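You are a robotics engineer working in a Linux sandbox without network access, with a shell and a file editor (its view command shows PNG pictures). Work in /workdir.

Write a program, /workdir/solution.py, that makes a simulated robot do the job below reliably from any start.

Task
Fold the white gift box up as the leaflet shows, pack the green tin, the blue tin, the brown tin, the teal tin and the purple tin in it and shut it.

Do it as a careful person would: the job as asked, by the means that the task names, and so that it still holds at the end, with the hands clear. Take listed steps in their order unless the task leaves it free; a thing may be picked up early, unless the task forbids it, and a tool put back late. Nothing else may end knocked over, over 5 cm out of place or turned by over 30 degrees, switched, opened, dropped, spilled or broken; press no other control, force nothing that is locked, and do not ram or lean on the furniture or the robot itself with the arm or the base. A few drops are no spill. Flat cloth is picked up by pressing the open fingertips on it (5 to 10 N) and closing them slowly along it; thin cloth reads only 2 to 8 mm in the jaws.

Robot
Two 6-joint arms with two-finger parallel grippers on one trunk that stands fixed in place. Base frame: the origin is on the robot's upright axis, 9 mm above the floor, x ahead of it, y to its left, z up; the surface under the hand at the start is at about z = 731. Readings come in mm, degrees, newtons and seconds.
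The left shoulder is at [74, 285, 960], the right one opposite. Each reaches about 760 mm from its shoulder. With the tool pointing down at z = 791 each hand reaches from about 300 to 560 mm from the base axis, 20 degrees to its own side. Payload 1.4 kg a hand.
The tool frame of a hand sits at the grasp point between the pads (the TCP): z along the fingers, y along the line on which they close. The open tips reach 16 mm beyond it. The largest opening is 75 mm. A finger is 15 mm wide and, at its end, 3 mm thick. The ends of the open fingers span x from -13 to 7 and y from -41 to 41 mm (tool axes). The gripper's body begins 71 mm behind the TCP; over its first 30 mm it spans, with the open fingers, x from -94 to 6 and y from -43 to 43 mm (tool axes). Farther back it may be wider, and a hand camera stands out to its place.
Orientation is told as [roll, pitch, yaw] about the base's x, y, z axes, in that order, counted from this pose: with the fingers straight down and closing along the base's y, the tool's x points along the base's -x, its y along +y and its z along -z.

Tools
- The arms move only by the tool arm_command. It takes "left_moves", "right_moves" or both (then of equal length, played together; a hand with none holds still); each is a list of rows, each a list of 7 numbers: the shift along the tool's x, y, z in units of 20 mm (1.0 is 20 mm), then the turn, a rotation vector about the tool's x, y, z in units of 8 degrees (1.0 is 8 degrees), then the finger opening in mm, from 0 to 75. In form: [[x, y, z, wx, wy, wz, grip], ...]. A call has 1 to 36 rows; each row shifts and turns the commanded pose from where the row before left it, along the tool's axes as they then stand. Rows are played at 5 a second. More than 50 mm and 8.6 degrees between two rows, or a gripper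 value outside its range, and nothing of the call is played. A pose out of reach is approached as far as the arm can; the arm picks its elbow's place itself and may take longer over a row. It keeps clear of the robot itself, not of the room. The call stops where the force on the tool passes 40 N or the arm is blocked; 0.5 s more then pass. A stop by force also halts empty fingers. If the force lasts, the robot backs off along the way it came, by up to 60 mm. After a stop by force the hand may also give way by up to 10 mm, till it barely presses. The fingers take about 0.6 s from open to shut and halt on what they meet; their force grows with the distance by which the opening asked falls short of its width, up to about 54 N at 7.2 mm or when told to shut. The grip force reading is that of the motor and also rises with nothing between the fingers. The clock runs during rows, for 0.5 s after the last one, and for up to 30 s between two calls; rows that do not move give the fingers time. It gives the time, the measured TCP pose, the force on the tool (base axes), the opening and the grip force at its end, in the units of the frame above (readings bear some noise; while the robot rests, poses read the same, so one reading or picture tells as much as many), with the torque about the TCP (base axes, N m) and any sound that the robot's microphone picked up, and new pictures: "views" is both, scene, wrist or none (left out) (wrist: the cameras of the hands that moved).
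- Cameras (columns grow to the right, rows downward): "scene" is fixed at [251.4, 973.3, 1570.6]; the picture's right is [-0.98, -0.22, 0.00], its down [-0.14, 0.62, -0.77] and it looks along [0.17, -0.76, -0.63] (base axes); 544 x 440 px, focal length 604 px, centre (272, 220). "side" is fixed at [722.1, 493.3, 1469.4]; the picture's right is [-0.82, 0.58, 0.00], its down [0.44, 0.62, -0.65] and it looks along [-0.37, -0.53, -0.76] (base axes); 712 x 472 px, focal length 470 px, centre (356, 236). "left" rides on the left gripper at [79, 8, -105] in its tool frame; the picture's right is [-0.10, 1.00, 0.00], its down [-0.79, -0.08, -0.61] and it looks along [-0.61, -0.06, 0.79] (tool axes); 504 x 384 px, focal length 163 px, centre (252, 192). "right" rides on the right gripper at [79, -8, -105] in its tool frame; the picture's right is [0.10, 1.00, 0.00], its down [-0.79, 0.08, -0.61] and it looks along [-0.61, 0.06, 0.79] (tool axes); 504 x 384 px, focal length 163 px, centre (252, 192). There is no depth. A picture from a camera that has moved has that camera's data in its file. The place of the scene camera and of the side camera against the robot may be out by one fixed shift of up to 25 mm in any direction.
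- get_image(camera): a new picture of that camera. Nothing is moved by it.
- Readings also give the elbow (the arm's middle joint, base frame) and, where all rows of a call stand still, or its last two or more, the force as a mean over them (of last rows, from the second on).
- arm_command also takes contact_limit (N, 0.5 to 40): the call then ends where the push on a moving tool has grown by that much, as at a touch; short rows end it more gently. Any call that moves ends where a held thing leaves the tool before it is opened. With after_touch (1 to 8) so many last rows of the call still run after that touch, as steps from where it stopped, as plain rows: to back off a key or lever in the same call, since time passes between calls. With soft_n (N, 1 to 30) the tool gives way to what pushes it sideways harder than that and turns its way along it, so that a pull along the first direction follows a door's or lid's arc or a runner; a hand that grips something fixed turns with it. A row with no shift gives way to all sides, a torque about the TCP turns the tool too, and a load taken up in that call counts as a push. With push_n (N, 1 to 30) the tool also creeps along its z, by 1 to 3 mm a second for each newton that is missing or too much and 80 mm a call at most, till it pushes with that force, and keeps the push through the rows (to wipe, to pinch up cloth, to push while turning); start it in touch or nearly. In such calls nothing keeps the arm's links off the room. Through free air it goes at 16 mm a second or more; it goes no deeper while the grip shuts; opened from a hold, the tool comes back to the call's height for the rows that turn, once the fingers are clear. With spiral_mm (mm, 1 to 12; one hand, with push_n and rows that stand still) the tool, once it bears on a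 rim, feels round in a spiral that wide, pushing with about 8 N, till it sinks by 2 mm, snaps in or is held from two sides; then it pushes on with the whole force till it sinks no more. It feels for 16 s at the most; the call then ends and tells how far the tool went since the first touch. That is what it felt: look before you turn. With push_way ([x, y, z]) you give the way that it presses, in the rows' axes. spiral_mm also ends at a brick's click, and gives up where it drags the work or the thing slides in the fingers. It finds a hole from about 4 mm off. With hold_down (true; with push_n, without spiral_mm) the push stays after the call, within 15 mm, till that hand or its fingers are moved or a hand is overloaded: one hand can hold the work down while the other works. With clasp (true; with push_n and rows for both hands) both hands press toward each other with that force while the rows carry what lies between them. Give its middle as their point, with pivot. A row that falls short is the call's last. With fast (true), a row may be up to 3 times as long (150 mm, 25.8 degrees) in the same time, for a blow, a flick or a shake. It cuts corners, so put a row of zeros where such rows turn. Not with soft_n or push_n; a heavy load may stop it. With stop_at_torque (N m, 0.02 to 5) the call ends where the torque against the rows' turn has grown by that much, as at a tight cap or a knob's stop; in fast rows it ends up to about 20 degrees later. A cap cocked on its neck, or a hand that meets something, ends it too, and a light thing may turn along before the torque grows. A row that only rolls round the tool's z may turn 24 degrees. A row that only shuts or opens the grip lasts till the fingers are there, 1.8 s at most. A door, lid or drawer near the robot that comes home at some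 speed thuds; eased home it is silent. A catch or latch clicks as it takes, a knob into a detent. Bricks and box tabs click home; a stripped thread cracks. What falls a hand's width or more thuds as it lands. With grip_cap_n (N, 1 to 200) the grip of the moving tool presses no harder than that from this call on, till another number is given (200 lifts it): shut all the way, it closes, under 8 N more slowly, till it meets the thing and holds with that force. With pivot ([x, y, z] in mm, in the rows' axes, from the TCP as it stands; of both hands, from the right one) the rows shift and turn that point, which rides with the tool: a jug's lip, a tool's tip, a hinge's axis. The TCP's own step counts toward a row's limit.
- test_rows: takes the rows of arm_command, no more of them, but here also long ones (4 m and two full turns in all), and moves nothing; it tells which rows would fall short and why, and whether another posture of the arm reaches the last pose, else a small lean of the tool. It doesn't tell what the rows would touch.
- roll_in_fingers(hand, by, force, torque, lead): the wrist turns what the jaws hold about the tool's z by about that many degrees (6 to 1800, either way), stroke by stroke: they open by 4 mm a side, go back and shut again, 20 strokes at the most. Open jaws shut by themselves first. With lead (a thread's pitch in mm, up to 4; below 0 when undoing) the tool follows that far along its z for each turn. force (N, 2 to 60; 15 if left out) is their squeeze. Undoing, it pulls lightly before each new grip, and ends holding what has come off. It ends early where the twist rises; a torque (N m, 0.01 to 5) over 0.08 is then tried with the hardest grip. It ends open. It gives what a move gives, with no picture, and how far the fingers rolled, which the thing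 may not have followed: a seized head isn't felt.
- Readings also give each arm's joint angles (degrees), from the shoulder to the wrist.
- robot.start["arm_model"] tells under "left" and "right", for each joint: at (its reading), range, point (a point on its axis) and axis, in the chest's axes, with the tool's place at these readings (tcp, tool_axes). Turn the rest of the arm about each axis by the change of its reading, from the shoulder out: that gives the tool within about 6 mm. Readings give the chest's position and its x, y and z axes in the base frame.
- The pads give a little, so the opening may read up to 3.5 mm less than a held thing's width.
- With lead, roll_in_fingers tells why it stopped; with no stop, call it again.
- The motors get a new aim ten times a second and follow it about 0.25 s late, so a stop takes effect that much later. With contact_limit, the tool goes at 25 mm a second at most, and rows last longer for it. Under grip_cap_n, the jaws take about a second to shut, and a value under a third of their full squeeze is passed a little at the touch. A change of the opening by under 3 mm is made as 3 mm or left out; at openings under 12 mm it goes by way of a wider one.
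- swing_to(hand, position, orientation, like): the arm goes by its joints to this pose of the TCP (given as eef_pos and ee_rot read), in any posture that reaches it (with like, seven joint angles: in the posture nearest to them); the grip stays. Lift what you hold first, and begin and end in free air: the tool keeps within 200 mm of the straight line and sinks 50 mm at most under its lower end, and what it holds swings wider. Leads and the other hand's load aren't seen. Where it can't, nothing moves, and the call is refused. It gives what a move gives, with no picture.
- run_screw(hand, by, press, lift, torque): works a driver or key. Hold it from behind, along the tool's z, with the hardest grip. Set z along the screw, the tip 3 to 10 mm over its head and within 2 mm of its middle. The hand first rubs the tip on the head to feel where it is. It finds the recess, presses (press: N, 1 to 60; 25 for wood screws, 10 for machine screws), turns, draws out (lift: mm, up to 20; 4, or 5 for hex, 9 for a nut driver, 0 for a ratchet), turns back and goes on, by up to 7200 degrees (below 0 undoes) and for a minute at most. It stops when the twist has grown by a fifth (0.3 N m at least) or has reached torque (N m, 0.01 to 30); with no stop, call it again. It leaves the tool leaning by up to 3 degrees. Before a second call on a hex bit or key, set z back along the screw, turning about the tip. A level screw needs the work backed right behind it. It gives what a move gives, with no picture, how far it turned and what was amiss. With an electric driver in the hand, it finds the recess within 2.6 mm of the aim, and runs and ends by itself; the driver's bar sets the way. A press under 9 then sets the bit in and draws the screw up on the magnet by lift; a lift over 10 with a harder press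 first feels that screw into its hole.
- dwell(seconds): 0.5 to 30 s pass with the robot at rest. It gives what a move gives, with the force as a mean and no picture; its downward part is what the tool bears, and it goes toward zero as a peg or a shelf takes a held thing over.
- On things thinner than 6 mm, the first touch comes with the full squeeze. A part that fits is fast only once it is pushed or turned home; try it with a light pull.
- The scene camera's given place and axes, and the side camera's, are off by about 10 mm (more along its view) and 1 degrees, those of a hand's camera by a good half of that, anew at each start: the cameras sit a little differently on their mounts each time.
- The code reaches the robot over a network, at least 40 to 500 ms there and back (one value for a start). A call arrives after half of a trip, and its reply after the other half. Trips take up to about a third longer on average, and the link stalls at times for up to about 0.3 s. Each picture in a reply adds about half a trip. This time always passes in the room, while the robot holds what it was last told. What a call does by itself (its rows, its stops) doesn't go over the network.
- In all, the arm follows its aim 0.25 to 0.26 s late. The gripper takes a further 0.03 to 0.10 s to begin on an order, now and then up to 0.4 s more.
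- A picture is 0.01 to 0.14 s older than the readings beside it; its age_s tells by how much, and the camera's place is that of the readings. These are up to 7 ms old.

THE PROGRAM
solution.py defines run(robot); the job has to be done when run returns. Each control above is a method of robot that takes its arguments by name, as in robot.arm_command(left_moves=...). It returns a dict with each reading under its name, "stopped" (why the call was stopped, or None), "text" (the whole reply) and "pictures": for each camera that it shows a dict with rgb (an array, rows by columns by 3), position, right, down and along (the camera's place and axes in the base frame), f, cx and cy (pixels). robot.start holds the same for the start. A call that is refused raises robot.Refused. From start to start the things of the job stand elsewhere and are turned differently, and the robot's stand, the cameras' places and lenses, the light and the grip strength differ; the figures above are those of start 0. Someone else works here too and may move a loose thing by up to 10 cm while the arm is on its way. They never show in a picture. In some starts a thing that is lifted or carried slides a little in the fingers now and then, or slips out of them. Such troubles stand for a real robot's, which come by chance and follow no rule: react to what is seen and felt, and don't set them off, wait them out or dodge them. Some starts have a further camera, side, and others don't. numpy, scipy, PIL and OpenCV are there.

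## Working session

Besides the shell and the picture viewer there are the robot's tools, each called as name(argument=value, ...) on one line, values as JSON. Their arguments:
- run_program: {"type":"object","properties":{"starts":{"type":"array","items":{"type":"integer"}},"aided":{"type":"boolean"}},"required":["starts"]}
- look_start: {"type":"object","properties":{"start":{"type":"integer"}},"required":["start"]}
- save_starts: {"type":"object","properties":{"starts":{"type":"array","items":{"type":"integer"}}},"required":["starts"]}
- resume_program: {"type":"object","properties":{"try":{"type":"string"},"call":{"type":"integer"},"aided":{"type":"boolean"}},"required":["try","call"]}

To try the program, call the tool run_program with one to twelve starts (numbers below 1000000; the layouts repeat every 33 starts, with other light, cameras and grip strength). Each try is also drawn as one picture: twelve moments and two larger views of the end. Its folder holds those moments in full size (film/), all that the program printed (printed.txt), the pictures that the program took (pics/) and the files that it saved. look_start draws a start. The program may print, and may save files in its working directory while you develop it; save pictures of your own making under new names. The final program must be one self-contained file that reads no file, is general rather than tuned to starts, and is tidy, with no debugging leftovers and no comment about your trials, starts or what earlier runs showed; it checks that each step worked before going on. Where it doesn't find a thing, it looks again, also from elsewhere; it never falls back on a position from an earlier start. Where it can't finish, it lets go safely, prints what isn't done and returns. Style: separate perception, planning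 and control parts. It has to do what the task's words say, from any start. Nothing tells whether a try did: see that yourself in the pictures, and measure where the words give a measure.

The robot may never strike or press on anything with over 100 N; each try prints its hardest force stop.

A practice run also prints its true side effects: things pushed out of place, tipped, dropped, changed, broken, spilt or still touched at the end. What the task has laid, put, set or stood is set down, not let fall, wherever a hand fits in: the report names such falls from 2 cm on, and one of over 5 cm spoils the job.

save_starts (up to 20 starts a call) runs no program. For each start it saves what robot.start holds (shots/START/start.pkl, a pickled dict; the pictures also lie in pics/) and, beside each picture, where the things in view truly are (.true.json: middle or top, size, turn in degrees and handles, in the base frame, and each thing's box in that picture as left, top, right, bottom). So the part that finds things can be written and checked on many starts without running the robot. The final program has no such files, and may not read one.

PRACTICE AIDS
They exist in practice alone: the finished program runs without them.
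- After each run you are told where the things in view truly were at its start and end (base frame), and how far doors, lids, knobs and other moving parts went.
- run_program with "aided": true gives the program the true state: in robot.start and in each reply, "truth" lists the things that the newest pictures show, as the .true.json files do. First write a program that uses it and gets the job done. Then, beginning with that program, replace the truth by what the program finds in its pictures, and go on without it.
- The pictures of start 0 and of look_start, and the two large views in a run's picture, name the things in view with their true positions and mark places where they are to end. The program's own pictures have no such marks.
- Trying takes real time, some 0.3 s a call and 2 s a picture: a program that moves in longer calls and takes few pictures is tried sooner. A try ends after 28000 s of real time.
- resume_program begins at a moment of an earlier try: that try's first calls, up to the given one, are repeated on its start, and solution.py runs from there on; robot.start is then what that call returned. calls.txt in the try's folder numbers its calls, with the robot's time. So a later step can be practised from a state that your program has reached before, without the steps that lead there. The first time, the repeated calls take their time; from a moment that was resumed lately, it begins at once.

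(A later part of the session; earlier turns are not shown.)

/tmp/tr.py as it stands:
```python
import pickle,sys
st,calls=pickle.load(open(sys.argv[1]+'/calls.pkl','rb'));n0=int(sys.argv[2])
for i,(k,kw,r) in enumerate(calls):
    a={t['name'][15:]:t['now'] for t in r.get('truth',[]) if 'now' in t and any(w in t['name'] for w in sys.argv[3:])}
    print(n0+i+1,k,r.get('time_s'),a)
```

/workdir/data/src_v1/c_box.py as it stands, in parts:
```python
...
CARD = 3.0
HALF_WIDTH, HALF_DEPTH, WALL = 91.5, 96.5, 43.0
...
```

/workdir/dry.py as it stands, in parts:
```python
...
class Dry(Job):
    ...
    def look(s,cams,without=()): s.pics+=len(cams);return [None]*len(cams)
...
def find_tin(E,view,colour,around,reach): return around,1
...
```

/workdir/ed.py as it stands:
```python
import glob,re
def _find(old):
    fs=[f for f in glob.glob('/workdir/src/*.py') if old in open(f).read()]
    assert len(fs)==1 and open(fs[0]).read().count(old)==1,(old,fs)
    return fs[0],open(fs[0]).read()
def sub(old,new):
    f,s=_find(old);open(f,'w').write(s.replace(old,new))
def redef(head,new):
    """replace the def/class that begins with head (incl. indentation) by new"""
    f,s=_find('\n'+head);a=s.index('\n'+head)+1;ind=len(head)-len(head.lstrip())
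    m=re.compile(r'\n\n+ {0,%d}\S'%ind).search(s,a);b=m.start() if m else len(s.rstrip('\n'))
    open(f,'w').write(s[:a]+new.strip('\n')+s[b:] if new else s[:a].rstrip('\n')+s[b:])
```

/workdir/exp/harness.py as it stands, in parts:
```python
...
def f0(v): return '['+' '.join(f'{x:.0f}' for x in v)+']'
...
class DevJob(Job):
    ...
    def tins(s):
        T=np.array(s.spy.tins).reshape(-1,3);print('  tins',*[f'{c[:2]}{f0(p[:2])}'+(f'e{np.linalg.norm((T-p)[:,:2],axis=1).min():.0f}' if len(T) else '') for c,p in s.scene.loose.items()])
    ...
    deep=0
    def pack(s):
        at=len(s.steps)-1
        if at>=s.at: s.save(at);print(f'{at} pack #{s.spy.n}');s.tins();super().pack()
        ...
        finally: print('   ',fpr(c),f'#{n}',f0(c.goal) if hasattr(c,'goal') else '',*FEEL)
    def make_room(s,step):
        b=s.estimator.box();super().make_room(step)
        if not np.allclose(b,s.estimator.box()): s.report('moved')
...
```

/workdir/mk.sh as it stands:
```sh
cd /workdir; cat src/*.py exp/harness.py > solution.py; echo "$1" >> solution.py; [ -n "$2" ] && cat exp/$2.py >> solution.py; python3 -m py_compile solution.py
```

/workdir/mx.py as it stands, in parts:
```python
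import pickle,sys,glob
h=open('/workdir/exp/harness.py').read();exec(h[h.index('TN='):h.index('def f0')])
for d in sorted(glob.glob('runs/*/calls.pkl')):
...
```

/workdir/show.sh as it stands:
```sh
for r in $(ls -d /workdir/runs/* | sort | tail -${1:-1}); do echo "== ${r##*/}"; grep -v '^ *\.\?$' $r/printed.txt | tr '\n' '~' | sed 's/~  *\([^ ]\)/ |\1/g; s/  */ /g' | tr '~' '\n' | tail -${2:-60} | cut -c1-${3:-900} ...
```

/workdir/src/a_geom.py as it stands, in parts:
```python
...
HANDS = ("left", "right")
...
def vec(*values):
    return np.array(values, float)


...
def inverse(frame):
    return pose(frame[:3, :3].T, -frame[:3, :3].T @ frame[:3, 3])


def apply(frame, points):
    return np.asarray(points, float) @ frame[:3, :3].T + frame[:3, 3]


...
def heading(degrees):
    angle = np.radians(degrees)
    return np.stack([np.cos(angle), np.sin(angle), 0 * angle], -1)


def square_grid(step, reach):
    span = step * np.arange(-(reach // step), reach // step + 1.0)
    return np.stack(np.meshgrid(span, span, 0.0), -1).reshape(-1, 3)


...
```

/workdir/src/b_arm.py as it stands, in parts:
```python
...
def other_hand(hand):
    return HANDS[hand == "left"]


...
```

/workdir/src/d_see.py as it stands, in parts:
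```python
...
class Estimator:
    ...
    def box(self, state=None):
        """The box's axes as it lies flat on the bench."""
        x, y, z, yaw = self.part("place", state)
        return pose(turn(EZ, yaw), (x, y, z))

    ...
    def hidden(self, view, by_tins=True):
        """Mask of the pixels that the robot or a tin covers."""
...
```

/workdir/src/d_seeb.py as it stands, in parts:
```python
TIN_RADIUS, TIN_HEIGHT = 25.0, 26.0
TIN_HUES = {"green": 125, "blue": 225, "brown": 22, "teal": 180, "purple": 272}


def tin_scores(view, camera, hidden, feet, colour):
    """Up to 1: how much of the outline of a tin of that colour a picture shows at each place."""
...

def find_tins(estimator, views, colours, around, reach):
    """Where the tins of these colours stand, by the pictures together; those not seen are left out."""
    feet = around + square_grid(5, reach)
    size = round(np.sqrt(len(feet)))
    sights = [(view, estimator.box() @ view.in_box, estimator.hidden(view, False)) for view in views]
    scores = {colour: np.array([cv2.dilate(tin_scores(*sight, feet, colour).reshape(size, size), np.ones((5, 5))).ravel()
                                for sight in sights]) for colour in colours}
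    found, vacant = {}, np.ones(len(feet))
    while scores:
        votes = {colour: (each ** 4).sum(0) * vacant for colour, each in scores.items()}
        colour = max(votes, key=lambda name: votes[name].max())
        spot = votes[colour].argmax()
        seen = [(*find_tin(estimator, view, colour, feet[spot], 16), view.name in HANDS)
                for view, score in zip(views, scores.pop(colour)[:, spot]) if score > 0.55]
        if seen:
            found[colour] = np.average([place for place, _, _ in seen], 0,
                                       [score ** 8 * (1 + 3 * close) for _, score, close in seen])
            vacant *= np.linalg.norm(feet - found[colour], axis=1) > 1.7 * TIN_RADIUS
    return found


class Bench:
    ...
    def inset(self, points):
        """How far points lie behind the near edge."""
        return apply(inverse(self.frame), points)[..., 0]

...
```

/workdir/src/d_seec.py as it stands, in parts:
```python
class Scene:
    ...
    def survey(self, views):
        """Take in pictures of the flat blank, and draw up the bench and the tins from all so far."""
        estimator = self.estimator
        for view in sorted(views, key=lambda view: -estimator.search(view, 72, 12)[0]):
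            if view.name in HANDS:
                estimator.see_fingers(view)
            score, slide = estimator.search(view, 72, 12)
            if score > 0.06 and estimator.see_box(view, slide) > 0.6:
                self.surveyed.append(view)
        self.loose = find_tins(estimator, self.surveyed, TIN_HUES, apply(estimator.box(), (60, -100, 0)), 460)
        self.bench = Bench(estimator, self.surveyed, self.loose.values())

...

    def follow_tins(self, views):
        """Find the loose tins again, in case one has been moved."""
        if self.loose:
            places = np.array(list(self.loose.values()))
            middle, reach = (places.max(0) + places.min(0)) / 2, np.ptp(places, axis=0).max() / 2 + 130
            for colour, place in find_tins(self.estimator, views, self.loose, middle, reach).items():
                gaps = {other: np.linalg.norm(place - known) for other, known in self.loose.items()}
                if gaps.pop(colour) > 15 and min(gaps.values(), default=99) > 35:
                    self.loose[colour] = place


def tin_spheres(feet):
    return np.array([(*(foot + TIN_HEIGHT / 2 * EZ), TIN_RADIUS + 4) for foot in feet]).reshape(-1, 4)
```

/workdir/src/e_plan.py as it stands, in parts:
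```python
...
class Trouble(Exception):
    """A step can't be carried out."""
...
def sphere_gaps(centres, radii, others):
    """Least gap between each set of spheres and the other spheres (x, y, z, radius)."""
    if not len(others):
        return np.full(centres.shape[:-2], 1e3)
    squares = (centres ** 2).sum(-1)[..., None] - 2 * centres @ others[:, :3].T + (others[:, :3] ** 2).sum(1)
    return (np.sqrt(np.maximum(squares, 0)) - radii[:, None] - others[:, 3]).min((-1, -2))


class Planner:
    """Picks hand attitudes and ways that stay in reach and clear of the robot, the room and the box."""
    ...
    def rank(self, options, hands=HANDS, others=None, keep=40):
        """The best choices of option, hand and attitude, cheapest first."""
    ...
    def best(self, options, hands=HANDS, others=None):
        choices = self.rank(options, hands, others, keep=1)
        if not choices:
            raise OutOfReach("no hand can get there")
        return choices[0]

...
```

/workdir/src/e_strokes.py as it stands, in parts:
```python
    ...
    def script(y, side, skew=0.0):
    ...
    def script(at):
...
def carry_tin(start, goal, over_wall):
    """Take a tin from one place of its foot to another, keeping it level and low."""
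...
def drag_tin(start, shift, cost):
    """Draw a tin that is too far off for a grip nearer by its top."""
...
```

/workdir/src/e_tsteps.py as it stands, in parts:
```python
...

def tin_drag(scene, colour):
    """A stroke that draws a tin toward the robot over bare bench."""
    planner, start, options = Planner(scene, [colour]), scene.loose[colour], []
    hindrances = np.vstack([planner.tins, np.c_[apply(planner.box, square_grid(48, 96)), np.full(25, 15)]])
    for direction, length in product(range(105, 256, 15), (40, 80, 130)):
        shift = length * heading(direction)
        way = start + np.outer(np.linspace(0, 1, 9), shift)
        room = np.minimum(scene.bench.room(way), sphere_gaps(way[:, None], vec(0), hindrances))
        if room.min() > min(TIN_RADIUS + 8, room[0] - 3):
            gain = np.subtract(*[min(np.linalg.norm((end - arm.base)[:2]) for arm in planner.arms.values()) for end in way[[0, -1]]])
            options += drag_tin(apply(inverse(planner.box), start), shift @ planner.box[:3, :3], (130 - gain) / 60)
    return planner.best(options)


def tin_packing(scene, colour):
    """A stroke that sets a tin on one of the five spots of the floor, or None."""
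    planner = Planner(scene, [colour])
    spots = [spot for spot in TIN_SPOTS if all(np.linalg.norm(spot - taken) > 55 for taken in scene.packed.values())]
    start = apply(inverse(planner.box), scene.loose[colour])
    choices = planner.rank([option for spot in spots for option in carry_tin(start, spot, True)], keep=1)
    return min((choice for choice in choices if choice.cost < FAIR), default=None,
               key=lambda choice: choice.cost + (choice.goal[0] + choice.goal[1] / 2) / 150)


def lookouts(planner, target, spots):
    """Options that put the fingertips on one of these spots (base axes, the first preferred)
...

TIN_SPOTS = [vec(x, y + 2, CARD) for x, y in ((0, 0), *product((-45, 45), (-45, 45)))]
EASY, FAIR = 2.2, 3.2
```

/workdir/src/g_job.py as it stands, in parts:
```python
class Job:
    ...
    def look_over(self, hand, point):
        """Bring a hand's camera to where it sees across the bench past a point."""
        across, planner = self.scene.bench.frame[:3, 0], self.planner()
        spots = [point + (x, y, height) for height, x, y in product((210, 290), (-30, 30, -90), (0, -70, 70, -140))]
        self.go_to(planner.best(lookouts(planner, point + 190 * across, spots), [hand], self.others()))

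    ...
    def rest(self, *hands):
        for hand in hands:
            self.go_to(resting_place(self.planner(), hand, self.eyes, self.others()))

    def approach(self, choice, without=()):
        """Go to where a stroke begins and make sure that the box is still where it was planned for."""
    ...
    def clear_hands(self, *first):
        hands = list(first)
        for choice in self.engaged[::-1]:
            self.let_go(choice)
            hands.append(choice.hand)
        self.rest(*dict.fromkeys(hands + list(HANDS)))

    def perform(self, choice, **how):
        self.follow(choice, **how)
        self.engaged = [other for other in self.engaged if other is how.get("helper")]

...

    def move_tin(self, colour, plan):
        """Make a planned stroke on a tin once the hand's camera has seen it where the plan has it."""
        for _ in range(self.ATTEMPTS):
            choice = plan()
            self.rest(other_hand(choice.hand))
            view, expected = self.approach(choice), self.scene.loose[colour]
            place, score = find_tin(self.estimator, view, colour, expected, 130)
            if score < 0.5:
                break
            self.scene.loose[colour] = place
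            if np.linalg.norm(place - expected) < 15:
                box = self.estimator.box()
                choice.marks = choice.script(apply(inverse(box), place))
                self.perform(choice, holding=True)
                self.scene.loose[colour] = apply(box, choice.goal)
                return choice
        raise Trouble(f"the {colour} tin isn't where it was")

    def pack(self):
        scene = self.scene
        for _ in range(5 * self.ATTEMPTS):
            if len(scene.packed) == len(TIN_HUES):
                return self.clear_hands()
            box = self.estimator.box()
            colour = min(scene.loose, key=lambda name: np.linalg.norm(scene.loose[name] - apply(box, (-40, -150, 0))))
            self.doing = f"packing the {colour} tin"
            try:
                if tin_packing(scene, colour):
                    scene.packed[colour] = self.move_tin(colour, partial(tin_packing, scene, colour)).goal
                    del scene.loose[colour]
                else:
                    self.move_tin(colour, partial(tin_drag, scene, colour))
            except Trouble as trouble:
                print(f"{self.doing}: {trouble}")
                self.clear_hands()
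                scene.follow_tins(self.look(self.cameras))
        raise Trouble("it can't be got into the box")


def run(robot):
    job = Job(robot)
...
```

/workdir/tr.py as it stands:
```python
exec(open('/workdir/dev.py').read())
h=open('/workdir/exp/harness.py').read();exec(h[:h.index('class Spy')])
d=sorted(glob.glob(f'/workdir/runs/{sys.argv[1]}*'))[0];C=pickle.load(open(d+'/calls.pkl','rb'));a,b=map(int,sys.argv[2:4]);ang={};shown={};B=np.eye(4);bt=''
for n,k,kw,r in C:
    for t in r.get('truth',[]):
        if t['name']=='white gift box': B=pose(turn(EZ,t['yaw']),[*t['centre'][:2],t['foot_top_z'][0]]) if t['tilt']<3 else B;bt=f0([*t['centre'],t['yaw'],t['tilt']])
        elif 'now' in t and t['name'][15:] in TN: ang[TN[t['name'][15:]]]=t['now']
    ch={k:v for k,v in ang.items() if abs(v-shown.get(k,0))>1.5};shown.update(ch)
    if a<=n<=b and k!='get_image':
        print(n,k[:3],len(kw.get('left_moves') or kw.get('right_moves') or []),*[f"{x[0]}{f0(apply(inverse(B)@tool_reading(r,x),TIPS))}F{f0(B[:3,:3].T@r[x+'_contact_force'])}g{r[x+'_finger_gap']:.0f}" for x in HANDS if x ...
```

```bash
cd /workdir && cat > /tmp/e.py <<'EOF'
exec(open('/workdir/ed.py').read())
sub('''TIN_SPOTS = [vec(x, y + 2, CARD) for x, y in ((0, 0), *product((-45, 45), (-45, 45)))]
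''','')
sub('''"purple": 272}
''','''"purple": 272}
TIN_SPOTS = np.array([(x, y + 2, CARD) for x, y in ((0, 0), *product((-46, 46), (-46, 46)))])
''')
redef('def find_tins(','''
def find_tins(estimator, views, colours, feet, vacant=True, least=0.55):
    """Where the tins of these colours stand among the vacant places of a square grid, by the pictures together.
    Those not seen are left out."""
    size = round(np.sqrt(len(feet)))
    sights = [(view, estimator.box() @ view.in_box, estimator.hidden(view, False)) for view in views]
    scores = {colour: np.array([cv2.dilate(tin_scores(*sight, feet, colour).reshape(size, size), np.ones((5, 5))).ravel()
                                for sight in sights]).reshape(len(views), len(feet)) for colour in colours}
    found = {}
    while scores:
        votes = {colour: (each ** 4).sum(0) * vacant for colour, each in scores.items()}
        colour = max(votes, key=lambda name: votes[name].max())
        spot = votes[colour].argmax()
        seen = [(*find_tin(estimator, view, colour, feet[spot], 16), view.name in HANDS)
                for view, score in zip(views, scores.pop(colour)[:, spot]) if score > least]
        if seen:
            found[colour] = np.average([place for place, _, _ in seen], 0,
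                                       [score ** 8 * (1 + 3 * close) for _, score, close in seen])
            vacant = vacant & (np.linalg.norm(feet - found[colour], axis=1) > 1.7 * TIN_RADIUS)
    return found
''')
sub('''find_tins(estimator, self.surveyed, TIN_HUES, apply(estimator.box(), (60, -100, 0)), 460)''',
    '''find_tins(estimator, self.surveyed, TIN_HUES, self._everywhere())''')
redef('    def follow_tins(','''
    def follow_tins(self, views):
        """Look for the loose tins that aren't where they were, and for those that are missing."""
        for colour in TIN_HUES:
            if colour in self.loose:
                if all(find_tin(self.estimator, view, colour, self.loose[colour], 16)[1] < 0.6 for view in views):
                    self.sight_tin(views, colour, self.loose[colour] + square_grid(5, 135))
            elif colour not in self.packed:
                self.sight_tin(views, colour, self._everywhere())

    def sight_tin(self, views, colour, feet):
        """Look for a tin at the places of a square grid and note where it is; says whether it was seen."""
        vacant = self.bench.inset(feet) > 15
        for other in self.tins([colour]):
            vacant &= np.linalg.norm(feet - other, axis=1) > 1.4 * TIN_RADIUS
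        found = find_tins(self.estimator, views, [colour], feet, vacant, 0.62)
        if found:
            self.note_tin(colour, found[colour])
        return bool(found)

    def note_tin(self, colour, place):
        """A tin counts as packed on one of the floor's spots, as loose elsewhere, and as missing with no place."""
        self.loose.pop(colour, None)
        self.packed.pop(colour, None)
        if place is not None:
            inside = apply(inverse(self.estimator.box()), place)
            if np.linalg.norm(TIN_SPOTS - inside, axis=1).min() < 11:
                self.packed[colour] = inside
            else:
                self.loose[colour] = place

    def _everywhere(self):
        return apply(self.estimator.box(), (60, -100, 0)) + square_grid(5, 460)
''')
redef('def tin_drag(','''
def free_spots(packed):
    """The spots of the floor that are left, each shifted as little as the tins beside it call for."""
    spots = []
    for spot in TIN_SPOTS:
        near = spot + square_grid(2, 8)
        for taken in packed.values():
            near = near[np.linalg.norm(near - taken, axis=1) > 2 * TIN_RADIUS + 7]
        if len(near):
            spots.append(near[np.linalg.norm(near - spot, axis=1).argmin()])
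    return spots


def tin_drag(scene, colour):
    """A stroke that draws a tin toward the robot over bare bench or, within the box, onto a free spot."""
    planner, start, options = Planner(scene, [colour]), scene.loose[colour], []
    inside = apply(inverse(planner.box), start)
    if np.abs(inside).max() < HALF_WIDTH:
        return planner.best([option for spot in free_spots(scene.packed)
                             for option in drag_tin(inside, (spot - inside) * (1, 1, 0), np.linalg.norm(spot - inside) / 30)])
    hindrances = np.vstack([planner.tins, np.c_[apply(planner.box, square_grid(48, 96)), np.full(25, 15)]])
    for direction, length in product(range(105, 256, 15), (40, 80, 130)):
        shift = length * heading(direction)
        way = start + np.outer(np.linspace(0, 1, 9), shift)
        room = np.minimum(scene.bench.room(way), sphere_gaps(way[:, None], vec(0), hindrances))
        if room.min() > min(TIN_RADIUS + 8, room[0] - 3) and scene.bench.inset(way[-1]) > 40:
            gain = np.subtract(*[min(np.linalg.norm((end - arm.base)[:2]) for arm in planner.arms.values())
                                 for end in way[[0, -1]]])
            options += drag_tin(inside, shift @ planner.box[:3, :3], (130 - gain) / 60 + np.exp((TIN_RADIUS - room[-1]) / 25))
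    return planner.best(options)
''')
redef('def tin_packing(','''
def tin_packing(scene, colour):
    """A stroke that sets a tin on a free spot of the floor or, where none does, one that brings it within reach."""
    planner = Planner(scene, [colour])
    start = apply(inverse(planner.box), scene.loose[colour])
    choices = planner.rank([option for spot in free_spots(scene.packed) for option in carry_tin(start, spot, True)], keep=1)
    choices = [choice for choice in choices if choice.cost < FAIR]
    if not choices:
        return tin_drag(scene, colour)
    return min(choices, key=lambda choice: choice.cost + (choice.goal[0] + choice.goal[1] / 2) / 150)
''')
redef('    def move_tin(','''
    def move_tin(self, colour, plan):
        """Make a planned stroke on a tin once the hand's camera has seen it where the plan has it,
        and see where the stroke has left it."""
        scene = self.scene
        for _ in range(self.ATTEMPTS):
            choice, expected = plan(), scene.loose[colour]
            self.rest(other_hand(choice.hand))
            if not scene.sight_tin([self.approach(choice)], colour, expected + square_grid(5, 130)):
                break
            if colour in scene.packed:
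                return
            if np.linalg.norm(scene.loose[colour] - expected) < 15:
                choice.marks = choice.script(apply(inverse(self.estimator.box()), scene.loose[colour]))
                self.perform(choice, holding=True)
                goal = apply(self.estimator.box(), choice.goal)
                scene.note_tin(colour, goal)
                scene.sight_tin(self.look([choice.hand]), colour, goal + square_grid(5, 130))
                return
        raise Trouble(f"the {colour} tin isn't where it was")

    def search_tin(self, colour):
        """Look for a tin afresh, from where the hands wait and then from other places."""
        self.scene.note_tin(colour, None)
        self.scene.follow_tins(self.look(self.cameras))
        for hand, along in (("right", -200), ("right", 0), ("right", -340), ("left", 0), ("left", 190)):
            if colour in {**self.scene.loose, **self.scene.packed}:
                return
            with suppress(Trouble):
                self.rest(other_hand(hand))
                self.look_over(hand, apply(self.estimator.box(), (-40, along, 0)))
                self.scene.follow_tins(self.look(self.cameras))
''')
redef('    def pack(','''
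    def pack(self):
        scene, failures = self.scene, dict.fromkeys(TIN_HUES, 0)
        for _ in range(len(TIN_HUES) * self.ATTEMPTS):
            if len(scene.packed) == len(TIN_HUES):
                return self.clear_hands()
            front = apply(self.estimator.box(), (-40, -150, 0))
            colour = min((name for name in TIN_HUES if name not in scene.packed),
                         key=lambda name: 150 * failures[name] + np.linalg.norm(scene.loose.get(name, front) - front))
            self.doing, scene.setbacks = f"packing the {colour} tin", self.setbacks.setdefault(colour, [])
            try:
                if colour not in scene.loose:
                    raise Trouble("it is nowhere to be seen")
                self.move_tin(colour, partial(tin_packing, scene, colour))
            except Trouble as trouble:
                print(f"{self.doing}: {trouble}")
                failures[colour] += 1
                scene.setbacks += self.tried
                self.clear_hands()
                self.search_tin(colour)
        raise Trouble("it can't be got into the box")
''')
EOF
python3 /tmp/e.py && python3 - <<'EOF'
s=open('/workdir/exp/harness.py').read()
s=s.replace("""    def make_room(s,step):""","""    def move_tin(s,c,plan):
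        super().move_tin(c,plan);T=np.array(s.spy.tins).reshape(-1,3);p=dict(zip({**s.scene.loose,**s.scene.packed},s.scene.tins()))[c]
        print('    ',c,'packed'*(c in s.scene.packed),f0(apply(inverse(s.estimator.box()),p)),f'e{np.linalg.norm((T-p)[:,:2],axis=1).min():.0f}' if len(T) else '')
    def make_room(s,step):""")
open('/workdir/exp/harness.py','w').write(s)
EOF
./mk.sh "RESUME=('075_start5',18)"
```

```text
(no output)
```

resume_program(try="075_start5", call=689, aided=true)

```text
start 5: the program ran to its end; ended at 1911 s after 343 calls; force stops 1, the hardest at 40 N; side effects: none; picture: runs/076_start5/film.png
truly, at the start (base frame, mm): white gift box middle [378.0, 47.0, 739.0], turned -2.0 degrees; tin middle [264.0, -175.0, 750.0], turned 125.0 degrees; white gift box inside top [378.0, 49.0, 740.0], turned -2.0 degrees; tin middle [385.0, -234.0, 750.0], turned 14.0 degrees; tin middle [685.0, -129.0, 750.0], turned 140.0 degrees; tin middle [490.0, -208.0, 750.0], turned -169.0 degrees; tin middle [610.0, -216.0, 750.0], turned -102.0 degrees; white gift box left side middle [265.0, 51.0, 739.0], turned to 0.0 degrees (shut 90.0, open 0.0); white gift box left front ear middle [262.0, -69.0, 739.0], turned to 0.0 degrees (shut 90.0, open 0.0); white gift box left back ear middle [269.0, 169.0, 739.0], turned to 0.0 degrees (shut 90.0, open 0.0); white gift box front wall middle [375.0, -71.0, 739.0], turned to -0.0 degrees (shut 90.0, open 0.0); white gift box inner wall middle [373.0, -120.0, 739.0], turned to 0.0 degrees (shut 90.0, open 0.0); white gift box wall top middle [374.0, -96.0, 739.0], turned to 0.0 degrees (shut 90.0, open 0.0); white gift box back wall middle [382.0, 166.0, 739.0], turned to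 -0.0 degrees (shut 90.0, open 0.0); white gift box right side middle [491.0, 44.0, 739.0], turned to 0.0 degrees (shut 90.0, open 0.0); driftwood stick middle [289.0, -392.0, 746.0], turned -97.0 degrees
truly, at the end (base frame, mm): white gift box middle [477.0, -222.0, 739.0], turned 2.0 degrees; tin middle [425.0, -265.0, 753.0], turned 119.0 degrees; white gift box inside top [477.0, -221.0, 740.0], turned 2.0 degrees; tin middle [410.0, -196.0, 753.0], turned 14.0 degrees; tin middle [515.0, -182.0, 753.0], turned 129.0 degrees; tin middle [469.0, -219.0, 753.0], turned -172.0 degrees; tin middle [517.0, -253.0, 753.0], turned -105.0 degrees; driftwood stick middle [347.0, -411.0, 746.0], turned -96.0 degrees; driftwood stick middle [289.0, -392.0, 746.0], turned -97.0 degrees; white gift box left side middle [385.0, -226.0, 760.0], turned to 88.9 degrees (shut 90.0, open 0.0); white gift box wall top middle [480.0, -316.0, 782.0], turned to 88.6 degrees (shut 90.0, open 0.0); white gift box front wall middle [480.0, -319.0, 760.0], turned to 89.3 degrees (shut 90.0, open 0.0); white gift box inner wall middle [480.0, -312.0, 761.0], turned to 90.4 degrees (shut 90.0, open 0.0); driftwood stick middle [409.0, -428.0, 746.0], turned -86.0 degrees; driftwood stick middle [467.0, -428.0, 746.0], turned -100.0 degrees; white gift box left lid wing middle [369.0, -111.0, 848.0], turned to -7.7 degrees (shut 90.0, open 0.0)
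truly, parts that move: white gift box left side turns from 90 (shut) to 0 (open) degrees: 0 at the start, 0 to 91 on the way, 88.9 at the end; white gift box left front ear turns from 90 (shut) to 0 (open) degrees: 0 at the start, 0 to 128.6 on the way, 89.5 at the end; white gift box left back ear turns from 90 (shut) to 0 (open) degrees: 0 at the start, 0 to 90 on the way, 81.8 at the end; white gift box front wall turns from 90 (shut) to 0 (open) degrees: -0 at the start, -0 to 95.8 on the way, 89.3 at the end; white gift box inner wall turns from 90 (shut) to 0 (open) degrees: 0 at the start, -1.2 to 108.9 on the way, 90.4 at the end; white gift box wall top turns from 90 (shut) to 0 (open) degrees: 0 at the start, -1.5 to 88.9 on the way, 88.6 at the end; white gift box back wall turns from 90 (shut) to 0 (open) degrees: -0 at the start, -0 to 90.6 on the way, 23.2 at the end; white gift box right side turns from 90 (shut) to 0 (open) degrees: 0 at the start, 0 to 90.4 on the way, 89 at the end
                                                                                                                                                                                                                                                                                                                                                                                                                                                                                                                                                                                                                                                                                                                                                                                                                                                                                                                                                                                                                                                                                                                                                                                                                                                                                                                                                                                                                                        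                                                                                                                                                                                                                                                                                                                                                                                                                                                                                                                                                                                                                                                                                                                                                                                                                                                                                                                                                                                                                                                                                                                                                          .
```

```bash
cd /workdir && ./show.sh 1 80 1500
```

```text
== 076_start5
18 pack #689 |tins te[502 -210]e12 pu[621 -218]e12 bl[397 -235]e12 gr[274 -176]e10 br[163 -140]e106 |r[-146 -208](60,-0,0) #692 [-46 -44 3] |green packed [-46 -42 3] e5 |r[-26 -276](15,15,0) #718 [-46 48 3] |blue packed [-46 51 3] e6 |r[76 -253](75,15,0) #744 [0 2 3] |teal packed [-3 1 3] e4
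packing the brown tin: no hand can get there |r[198 -276](-30,30,0) #778 [46 -44 3] |purple packed [46 -39 3] e5
packing the brown tin: right hand would fall short: row 27 (row 27: the arm can't take that pose from this posture; short by 10.0 mm and 1.0 degrees; another posture of the arm reaches the last pose) |r[271 -194](10,42,0) #815 [147 -214 0] |brown [150 -217 0] e2 |r[150 -217](30,30,0) #821 [46 48 3] |brown packed [45 53 3] e3
19 shutting the lid #844 |l[0 240](0,15,-50) #849 |!! 861 ['stopped (right hand): the force on the tool passed its limit at 40 N (the readings are from after the stop); t'] |r[0 10](-0,15,0) #856 |check #874 box[425 -28 735 4] err[-0 1 -2 -0] front ear+=97/90 rim=77/89 back=23/22 lid=52/53 wing+=87/93 wing-=93/73 flap=70/66 |l[0 200](-0,-0,-50) #877 |r[0 10](-0,-0,0) #882 |check #900 box[428 -36 735 2] err[3 2 -2 -1] front ear+=97/90 back ear+=84/166 rim=77/89 back=22/17 lid=76/84 wing+=89/101 wing-=88/49 flap=67/66 |l[0 146](-0,-0,-50) #903 |r[0 10](-0,30,0) #908 |check #926 box[433 -52 735 2] err[1 3 -2 -1] front ear+=97/90 rim=77/89 back=22/20 lid=79/80 wing+=89/98 wing-=86/40 flap=67/66 |l[0 141](-0,-0,-50) #929 |r[0 10](-0,-0,0) #934 |check #952 box[435 -66 735 0] err[2 -0 -2 -2] front ear+=97/90 rim=78/89 back=27/26 lid=82/82 wing+=91/98 wing-=92/33 flap=66/65 |l[0 137](-0,-0,-50) #955 |r[0 10](-0,30,0) #960 |check #978 box[449 -74 735 9] err[-21 16 -2 -1] front ear+=97/90 rim=78/89 back=35/26 lid=75/82 wing+=90/93 wing-=89/31 flap=88/66 |l[0 133](-0,-0,-50) #981 |r[0 10](-0,-0,0) #986 |check #1004 box[460 -208 735 17] err[1 -7 -2 -0] front ear+=97/90 back ear+=165/103 rim=78/89 back=26/23 lid=77/81 wing+=90/93 wing-=87/32 flap=93/67 |l[0 145](-0,-0,-50) #1007 |r[0 10](-0,15,0) #1014 |check #1032 box[479 -229 735 0] err[2 -7 -2 -2] front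 ear+=97/90 back ear+=104/171 rim=78/89 back=24/23 lid=77/81 wing+=92/97 wing-=90/-8 flap=86/66
Not done from shutting the lid on: the fold doesn't hold
END 620s cpu 58s calls 1032 views 77 every row is in reach
```

```bash
cd /workdir && python3 tr.py 076 844 900; ls runs/076_start5/film runs/076_start5/pics | head -120 | tr '\n' ' '; python3 vw.py 076 846 876
```

```text
844 arm 27 r[-86 -404 240]F[1 2 -1]g75 [399 43 739 3 0]
846 arm 36 l[11 490 419]F[2 1 1]g0 [399 43 739 3 0]
848 arm 28 l[-2 242 155]F[1 1 -0]g0 [399 43 739 3 0]
851 arm 28 l[-2 82 56]F[-2 3 6]g50 [400 41 739 3 0] lid=44 back ear-=90 back=91 back ear+=90
853 arm 36 r[10 -5 217]F[3 1 2]g70 [400 41 739 3 0]
855 arm 4 r[9 -14 168]F[-2 -3 4]g70 [400 39 739 3 0] flap=111 wing-=77
858 arm 36 l[-7 108 50]F[-0 1 1]g50 r[17 46 143]F[-1 3 24]g33 [411 22 739 4 0] flap=90 lid=14 wing-=75
860 arm 10 l[-8 121 47]F[-1 7 3]g50 r[14 50 124]F[-4 1 24]g30 [417 15 739 6 0] flap=94 lid=49 back ear-=87 back=65
861 dwe 0 [423 -23 739 6 0] flap=98 lid=107 back ear-=81 back=2
863 arm 9 l[-13 156 46]F[-1 -1 0]g50 r[16 67 178]F[1 0 -2]g30 [425 -28 760 4 11] lid=56 back ear-=85 back=44
866 arm 22 r[-91 -282 148]F[1 -1 0]g75 [425 -29 739 4 0] flap=66 lid=59 back ear-=81 back=24 back ear+=84
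868 arm 8 l[-16 211 70]F[-0 -1 -2]g50 [425 -29 739 4 0] lid=53 back=22
870 arm 21 l[-13 359 242]F[-1 -1 -2]g75 [425 -29 739 4 0]
876 arm 18 l[1 206 174]F[1 -1 1]g0 [425 -29 739 4 0]
879 arm 25 l[5 81 71]F[-3 3 10]g49 [425 -29 739 4 0] lid=126 wing+=101 wing-=40 back=10 back ear+=166
881 arm 31 r[32 27 234]F[-3 -0 -0]g70 [425 -29 739 4 0] side-=91
884 arm 36 l[7 88 63]F[-1 -0 4]g50 r[55 30 123]F[-5 -2 1]g30 [425 -37 739 3 0] wing-=28 back=15
886 arm 10 l[7 89 62]F[-1 1 3]g50 r[59 47 96]F[-3 -1 2]g0 [425 -38 739 3 0] wing-=32
887 dwe 0 [425 -38 739 3 0]
889 arm 9 l[7 89 62]F[-0 1 5]g50 r[41 21 162]F[-1 -0 -1]g0 [425 -38 739 3 0] lid=124 wing-=35
892 arm 18 r[-85 -276 149]F[2 -1 -2]g75 [425 -38 739 3 0] wing-=36
894 arm 8 l[6 139 87]F[-0 -1 -1]g50 [425 -38 739 3 0] lid=84 wing-=49 back=17
896 arm 15 l[-12 448 242]F[-3 -2 -2]g75 [425 -38 739 3 0]
runs/076_start5/film: 00_655s.png 01_731s.png 02_862s.png 03_963s.png 04_1129s.png 05_1255s.png 06_1406s.png 07_1445s.png 08_1566s.png 09_1680s.png 10_1849s.png 11_1911s.png  runs/076_start5/pics: 1005_scene.json 1005_scene.png 1006_right.json 1006_right.png 1007_left.json 1007_left.png 1008_side.json 1008_side.png 1011_left.json 1011_left.png 1016_right.json 1016_right.png 1024_right.json 1024_right.png 1031_scene.json 1031_scene.png 1032_right.json 1032_right.png 1033_left.json 1033_left.png 1034_side.json 1034_side.png 1037_left.json 1037_left.png 1042_right.json 1042_right.png 1050_right.json 1050_right.png 1057_scene.json 1057_scene.png 1058_right.json 1058_right.png 1059_left.json 1059_left.png 1060_side.json 1060_side.png 1063_left.json 1063_left.png 1070_right.json 1070_right.png 1078_right.json 1078_right.png 1085_scene.json 1085_scene.png 1086_right.json 1086_right.png 1087_left.json 1087_left.png 1088_side.json 1088_side.png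 743_side.json 743_side.png 746_right.json 746_right.png 769_right.json 769_right.png 772_right.json 772_right.png 795_right.json 795_right.png 798_right.json 798_right.png 818_right.json 818_right.png 821_scene.json 821_scene.png 822_right.json 822_right.png 823_left.json 823_left.png 824_side.json 824_side.png 827_scene.json 827_scene.png 828_right.json 828_right.png 829_left.json 829_left.png 830_side.json 830_side.png 833_right.json 833_right.png 854_right.json 854_right.png 858_scene.json 858_scene.png 859_right.json 859_right.png 860_left.json 860_left.png 861_side.json 861_side.png 864_scene.json 864_scene.png 865_right.json 865_right.png 866_left.json 866_left.png 867_side.json 867_side.png 870_right.json 870_right.png 873_right.json 873_right.png 876_right.json 
```

View /workdir/v/m.png

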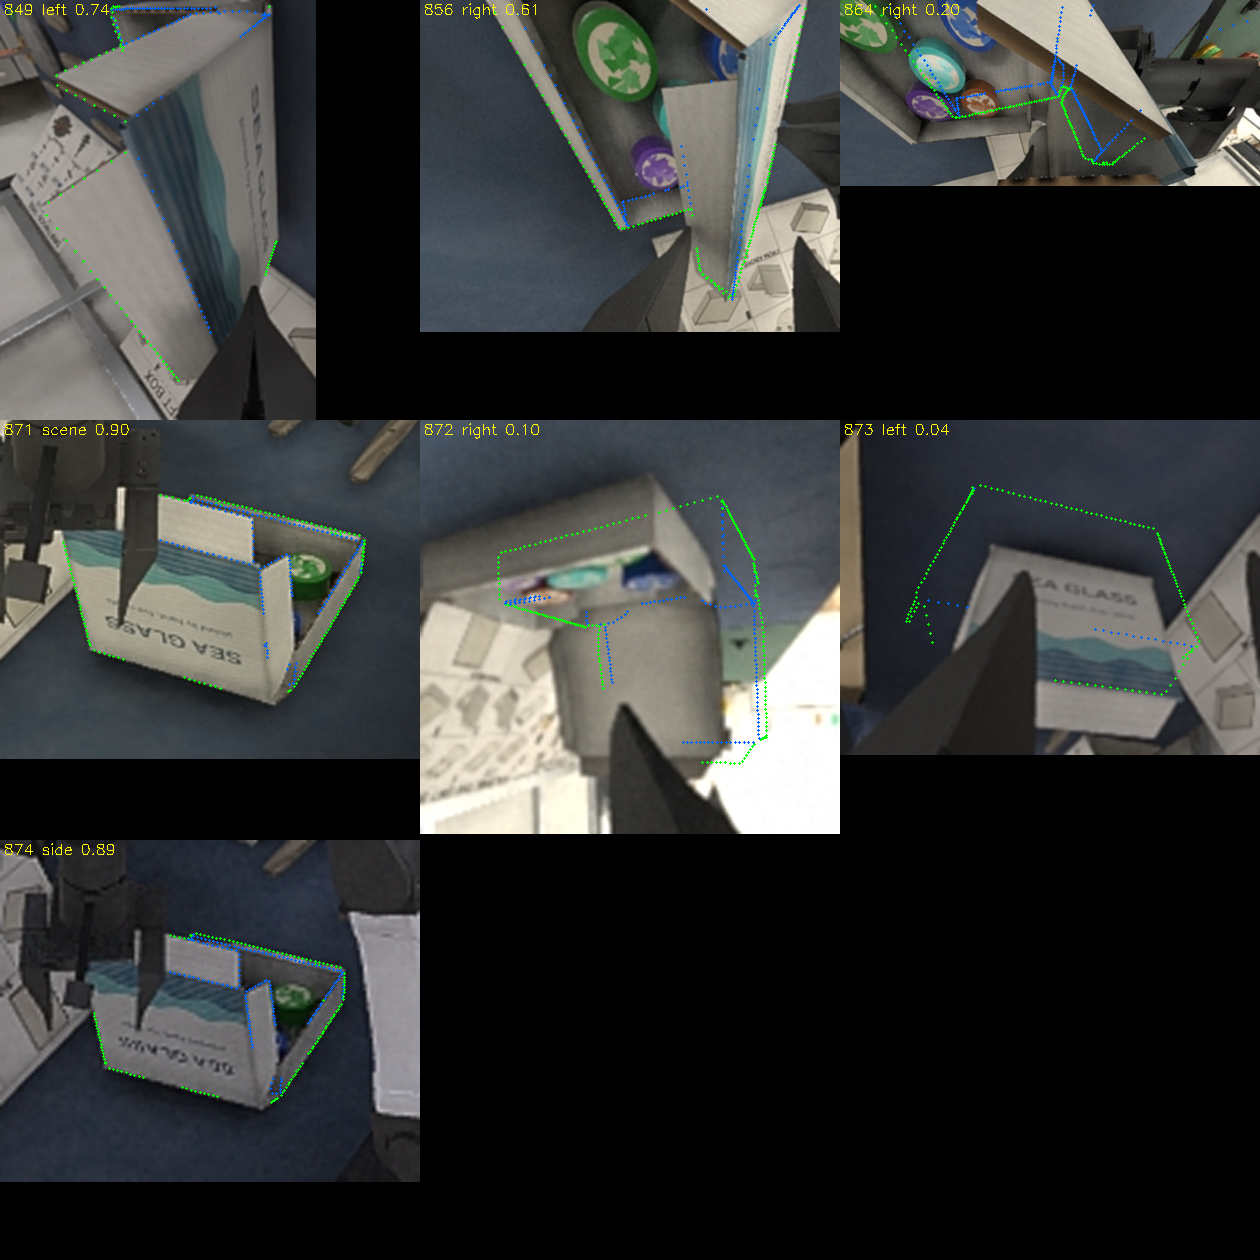

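```bash
cd /workdir && ls -lt exp | head -50; grep -l -i "tuck\|shut" exp/*.py runs/0[0-5]*/solution.py 2>/dev/null | tr '\n' ' '
```

```text
total 188
-rw-r--r-- 1 agent agent  6407 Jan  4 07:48 harness.py
-rw-r--r-- 1 agent agent  1859 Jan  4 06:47 x2.py
-rw-r--r-- 1 agent agent  1236 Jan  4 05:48 x1.py
-rw-r--r-- 1 agent agent   712 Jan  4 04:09 e29.py
-rw-r--r-- 1 agent agent   177 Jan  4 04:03 e28.py
-rw-r--r-- 1 agent agent 22516 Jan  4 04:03 lib3.py
-rw-r--r-- 1 agent agent   391 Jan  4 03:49 e27.py
-rw-r--r-- 1 agent agent   690 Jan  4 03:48 t.py
-rw-r--r-- 1 agent agent   211 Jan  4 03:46 e26.py
-rw-r--r-- 1 agent agent   453 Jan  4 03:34 e25.py
-rw-r--r-- 1 agent agent   301 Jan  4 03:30 e23.py
-rw-r--r-- 1 agent agent   283 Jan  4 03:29 e24.py
-rw-r--r-- 1 agent agent  9597 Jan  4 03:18 lib1.py
-rw-r--r-- 1 agent agent    69 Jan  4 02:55 e22.py
-rw-r--r-- 1 agent agent   123 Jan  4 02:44 e21.py
-rw-r--r-- 1 agent agent   271 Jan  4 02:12 e20.py
-rw-r--r-- 1 agent agent   206 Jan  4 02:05 e19.py
-rw-r--r-- 1 agent agent   179 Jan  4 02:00 e17.py
-rw-r--r-- 1 agent agent  1452 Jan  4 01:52 e18.py
-rw-r--r-- 1 agent agent   868 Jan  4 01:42 e16.py
-rw-r--r-- 1 agent agent   296 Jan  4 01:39 e15.py
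-rw-r--r-- 1 agent agent  5655 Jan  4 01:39 lib2.py
-rw-r--r-- 1 agent agent  1118 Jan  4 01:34 e14.py
-rw-r--r-- 1 agent agent   172 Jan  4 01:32 e13.py
-rw-r--r-- 1 agent agent  2850 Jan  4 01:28 e12.py
-rw-r--r-- 1 agent agent  1766 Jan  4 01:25 e11.py
-rw-r--r-- 1 agent agent  1344 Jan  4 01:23 e10.py
-rw-r--r-- 1 agent agent   331 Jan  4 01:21 e9.py
-rw-r--r-- 1 agent agent  1661 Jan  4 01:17 e8.py
-rw-r--r-- 1 agent agent  1459 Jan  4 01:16 e7.py
-rw-r--r-- 1 agent agent  1091 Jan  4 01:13 e5.py
-rw-r--r-- 1 agent agent  1705 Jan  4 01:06 e6.py
-rw-r--r-- 1 agent agent  1503 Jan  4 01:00 e4.py
-rw-r--r-- 1 agent agent  1139 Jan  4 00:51 e3.py
-rw-r--r-- 1 agent agent  1417 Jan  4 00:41 e2.py
-rw-r--r-- 1 agent agent   821 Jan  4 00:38 e1.py
-rw-r--r-- 1 agent agent   148 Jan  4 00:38 tail.py
-rw-r--r-- 1 agent agent  2848 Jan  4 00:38 lib0.py
exp/e10.py exp/e26.py exp/e29.py exp/lib3.py runs/003_start0/solution.py runs/022_start0/solution.py runs/022_start14/solution.py runs/023_start0/solution.py runs/024_start0/solution.py runs/025_start14/solution.py runs/027_start14/solution.py runs/028_start17/solution.py runs/028_start20/solution.py runs/029_start2/solution.py runs/029_start20/solution.py runs/030_start2/solution.py runs/030_start8/solution.py runs/031_start20/solution.py runs/031_start5/solution.py runs/032_start5/solution.py runs/033_start5/solution.py runs/034_start5/solution.py runs/035_start5/solution.py runs/036_start5/solution.py runs/037_start5/solution.py runs/038_start5/solution.py runs/039_start5/solution.py runs/040_start5/solution.py runs/041_start5/solution.py runs/042_start5/solution.py runs/043_start5/solution.py runs/044_start5/solution.py runs/045_start5/solution.py runs/046_start5/solution.py runs/047_start5/solution.py runs/048_start5/solution.py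 runs/049_start5/solution.py runs/050_start5/solution.py runs/051_start5/solution.py runs/052_start5/solution.py runs/053_start5/solution.py runs/054_start5/solution.py runs/055_start5/solution.py runs/056_start5/solution.py runs/057_start5/solution.py runs/058_start5/solution.py runs/059_start5/solution.py 
```

```bash
cd /workdir && cat exp/e26.py exp/e27.py exp/e28.py exp/e29.py; grep -n "^def \|^    def " exp/lib3.py | tail -22; awk '/def (close|shut)/,/^$/' exp/lib3.py | head -60; for r in 055 056 057; do echo == $r; grep -v '^ *\.\?$' runs/${r}_start5/printed.txt | tail -14 | cut -c1-220; done
```

```text
RESUME=('055_start5','packed')
def exp(d):
    d.E.expect_angle('back',38,1);d.E.expect_angle('lid',20,1);d.cams=('left',)
    rows,go=tuck(d)
    go(rows[1])
    for n in (0,.5,1,1.5,2,3,4): go((38,20,80,n,0))
RESUME=('048_start5','back')
def exp(d):
    d.E.expect_angle('back',43,1);d.E.expect_angle('lid',20,1);d.cams=('left',)
    move_tray(d,380,-20,35)
    for n in ('wing+','wing-'): twist_wing(d,n)
    d.save('wings')
    move_tray(d,410,0,-22)
    twist_panel(d,'flap',112);d.E.expect_angle('flap',66,2);d.save('flap')
    pack(d,sorted(d.spy.tins)[:4]);d.see('end','left');d.save('packed')
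RESUME=('060_start5','flap')
def exp(d):
    for k,v in {'back':32,'lid':19,'flap':72,'wing+':93,'wing-':93}.items(): d.E.expect_angle(k,v,1)
    d.cams=('right',)
    close(d)
RESUME=('061_start5','pressed')
def exp(d):
    d.cams=('right',);R=attitude(0)
    def go(tag,*rs): d.side['right']=1;d.go('',stride=8,right=[A((0,y,z),R,g,1,(0,0,-F),-1,FINGER_END) for y,z,g,F in rs]);d.see(tag,'right');print('    ',d.spy.ang['lid'],d.spy.ang['back'],d.spy.ang['flap'])
    go('up',(-60,46,60,0),(-60,54,60,0))
    go('shut',(-85,54,0,0))
    for F in (1,3,6,12): go('press',(-85,46,0,F))
    d.wait(10)
    go('off',(-85,46,0,0),(-85,60,0,0))
    go('off',(-85,100,0,0))
    a=d.rig.aim['left'].placed(inverse(d.E.box()))
    for k in (10,20,40): d.go('',stride=8,left=[Aim(pose(None,(0,k,k/2))@a.tool,a.gap)]);go('B',(-85,100,0,0))
    for k in range(3): d.wait(30);go('wait',(-85,100,0,0))
131:def bent_mark(b,l,p,M,gap=3,out=0):
134:def back(d,N=3.5):
136:    def marks(side,l0):
161:def twist_mark(d,name,end,phi,dg=0,gap=3,out=0,shut=False,M=0,lag=0):
165:def twist_attitudes(name,end=0):
173:def twist_options(d,name,goal):
176:def twist_panel(d,name,goal=150):
188:def move_tray(d,x,y,yaw):
197:def pack(d,tins):
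205:def wing_mark(name,b,l,phi,T=0,gap=3,out=0):
208:def pull_by_wing(d,name,l1=33,spots=None):
217:def fork_mark(s,b,l,w,N,gap,out=0,along=130,r=19,down=0):
220:def tuck(d,N=5):
230:    def go(*rs,**k):
233:def wtw(name,b,l,phi,s,r=25,gap=3,out=0,M=0,lag=0):
236:def watt(name,ks=range(10,41,5)):
242:def wopts(name,b,l,goal,dgs=(0,15,30),p0s=(0,25,50),s=150):
244:def twist_wing(d,name,goal=158):
256:def push_mark(b,l,r,F,gap=0,out=0,H=0,x=0):
259:def guide_mark(l,dd,gap,lean=30,H=0,V=1,x=0):
262:def close(d,H=6):
273:    def go(tag,*rs):
def close(d,H=6):
    A=d.E.angles();b0,l0=round(A['back']),round(A['lid'])
    rows=[(b0,l0,165,0,0,22),(60,26,165,.5),(72,30,100,1,30),(82,32,60,1.5,50),(90,42,42,2,50),(90,55,40,3,50)]
    ob=[Option('left',[push_mark(*r) for r in rows],attitudes([0],(0,15,30),(-50,)),['lid','back','flap'])]
    oa=[Option('right',[guide_mark(*r) for r in ((35,30,70),(73,25,30),(90,25,60,0))],attitudes([0],(0,15,30),(0,),lambda f,p,r:(p/40)**2),ALL)]
    try: c,a=d.planner().best_pair(ob,oa);tell(c,a)
    except Trouble: why(d.planner(),ob);why(d.planner(),oa);raise
    d.to(c,c.marks[0])
    for r,m in list(zip(rows,c.marks))[1:]: d.do(c,[m],stride=12);d.log(str(r),['left'])
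    d.E.expect_angle('back',90,2);d.E.expect_angle('lid',55,8)
    d.to(a,guide_mark(35,30,70,V=0));d.save('held')
    def go(tag,*rs):
        ms=[guide_mark(*r) for r in rs];d.side['right']=1
        d.go('',stride=10,right=[m.aim(a.attitude) for m in ms],left=[push_mark(90,55,40,0,50,H=m.force[1]).aim(c.attitude) for m in ms]);d.see(tag,*HANDS)
    d.do(a,[guide_mark(l,30,70) for l in (50,60,66)],stride=12)
    go('down',(72,28,70))
    go('flap',*np.linspace((72,28,70,30,0),(72,25,32,30,H),8))
    go('in',(84,25,32,30,H,2))
    go('roll',(85,25,36,15,0,2),(86,25,60,0,0,2),(90,25,60,0,0,2))
    for V in (5,10,15): go('press',(90,25,60,0,0,V))
    d.wait(10);d.save('pressed')
    go('off',(90,25,60,0,0,0),(70,25,60,0,0,0));d.do(c,[push_mark(90,55,40,0,50,40)]);d.park();d.wait(20);d.see('end','left')
== 055
317 off | l aim[-358 -11 228] at[-355 -11 227] F[-0 -0 -4] g74.6/0 [340 23 739 -90 0] back=38 wing-=74
CKPT wings 320
   plan right fpr [45 -0 0] at [-45 -50 90] cost 0.61 reach=19 box=7 trunk=9
326 put | r aim[-46 -51 10] at[-47 -53 11] F[0 -0 1] g48.5/22 [340 23 739 -90 0] 
   plan right fpr [60 -0 0] at [-45 15 90] cost 0.22 reach=17 box=9 things=17
   quality right 0.69
335 put | r aim[-46 13 10] at[-47 11 12] F[0 -0 2] g49.2/28 [340 23 739 -90 0] lid=20
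   plan right fpr [120 -0 0] at [45 -50 90] cost 0.22 reach=17 box=9 things=22
344 put | r aim[46 -52 10] at[43 -54 12] F[-0 -0 2] g48.8/27 [340 23 739 -90 0] 
   plan right fpr [75 30 0] at [45 15 90] cost 0.39 box=8 things=18
   quality right 0.0
354 put | r aim[46 18 11] at[45 18 12] F[-0 -1 2] g48.8/27 [340 23 739 -90 0] 
358 end | l aim[-358 -15 228] at[-355 -15 226] F[-1 -0 -4] g74.6/0 [340 23 739 -90 0] 
CKPT packed 358
== 056
370 (np.float64(38.0), np.float64(20.0)) | l aim[-86 183 160] at[-67 176 161] F[2 1 -4] g55.4/0 | r aim[87 183 159] at[67 178 161] F[-0 1 -1] g56.1/0 [340 24 739 -90 0] back=35 lid=18
373 (50, 45) | l aim[-86 87 172] at[-69 83 174] F[2 1 -2] g55.4/0 | r aim[87 87 172] at[68 84 181] F[1 -1 1] g56.1/0 [340 24 739 -90 0] 
CKPT t50 373
376 (62, 60) | l aim[-87 21 145] at[-72 15 147] F[4 1 -4] g49.5/0 | r aim[86 21 146] at[70 20 156] F[-0 -0 1] g46.9/0 [340 24 739 -90 0] 
CKPT t62 376
379 (68, 65) | l aim[-86 -1 128] at[-72 -4 130] F[4 1 -4] g41.2/0 | r aim[86 -1 128] at[71 -4 139] F[-0 -0 0] g40.9/0 [340 24 739 -90 0] 
CKPT t68 379
382 (76, 66) | l aim[-87 -19 110] at[-75 -21 112] F[3 1 -4] g38.0/0 | r aim[87 -19 110] at[73 -19 122] F[1 -0 1] g38.0/0 [340 24 739 -90 0] 
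CKPT t76 382
385 (86, 66) | l aim[-87 -36 89] at[-75 -37 90] F[3 1 -4] g38.0/0 | r aim[87 -36 89] at[74 -36 99] F[2 -0 2] g38.0/0 [340 24 739 -90 0] 
CKPT t86 385
388 (90, 70) | l aim[-87 -44 70] at[-78 -45 70] F[2 1 -3] g38.0/0 | r aim[87 -44 70] at[71 -43 81] F[-1 -0 0] g38.0/0 [340 24 739 -90 0] 
CKPT t90 388
391 (90, 70) | l aim[-87 -44 70] at[-85 -49 59] F[2 1 -2] g38.0/0 | r aim[87 -44 70] at[78 -49 69] F[-2 0 -1] g38.0/0 [340 24 739 -90 0] 
== 057
376 (38, 20) | l aim[-88 189 148] at[-67 181 148] F[1 1 -4] g0.0/43 | r aim[88 189 148] at[67 180 154] F[-0 -0 -1] g0.0/43 [340 21 739 -91 0] back=33 lid=16
379 (50, 45) | l aim[-88 100 162] at[-67 95 167] F[2 1 -3] g0.0/43 | r aim[88 100 162] at[66 93 174] F[-0 -0 0] g0.0/43 [340 21 739 -91 0] 
CKPT t50 379
382 (62, 60) | l aim[-88 38 140] at[-71 33 145] F[2 0 -2] g0.0/43 | r aim[88 38 140] at[70 33 151] F[-1 -0 0] g0.0/43 [340 21 739 -91 0] 
CKPT t62 382
385 (68, 65) | l aim[-88 16 123] at[-72 12 128] F[3 0 -3] g0.0/43 | r aim[88 16 123] at[70 11 136] F[-1 -0 0] g0.0/42 [340 21 739 -91 0] 
CKPT t68 385
388 (76, 66) | l aim[-88 -1 108] at[-74 -5 114] F[1 0 -2] g0.0/43 | r aim[88 -1 108] at[72 -4 122] F[-0 -0 0] g0.0/43 [340 21 739 -91 0] 
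CKPT t76 388
391 (86, 66) | l aim[-88 -18 89] at[-75 -21 95] F[1 1 -2] g0.0/43 | r aim[88 -18 89] at[71 -21 101] F[-1 0 0] g0.0/43 [340 21 739 -91 0] 
CKPT t86 391
394 (90, 70) | l aim[-88 -26 71] at[-77 -29 76] F[1 1 -2] g0.0/43 | r aim[88 -26 71] at[72 -29 82] F[-1 0 0] g0.0/43 [340 21 739 -91 0] 
CKPT t90 394
397 (90, 70) | l aim[-88 -26 71] at[-82 -32 65] F[1 1 -2] g0.0/43 | r aim[88 -26 71] at[79 -30 70] F[-1 1 1] g0.0/43 [340 21 739 -91 0] 
```

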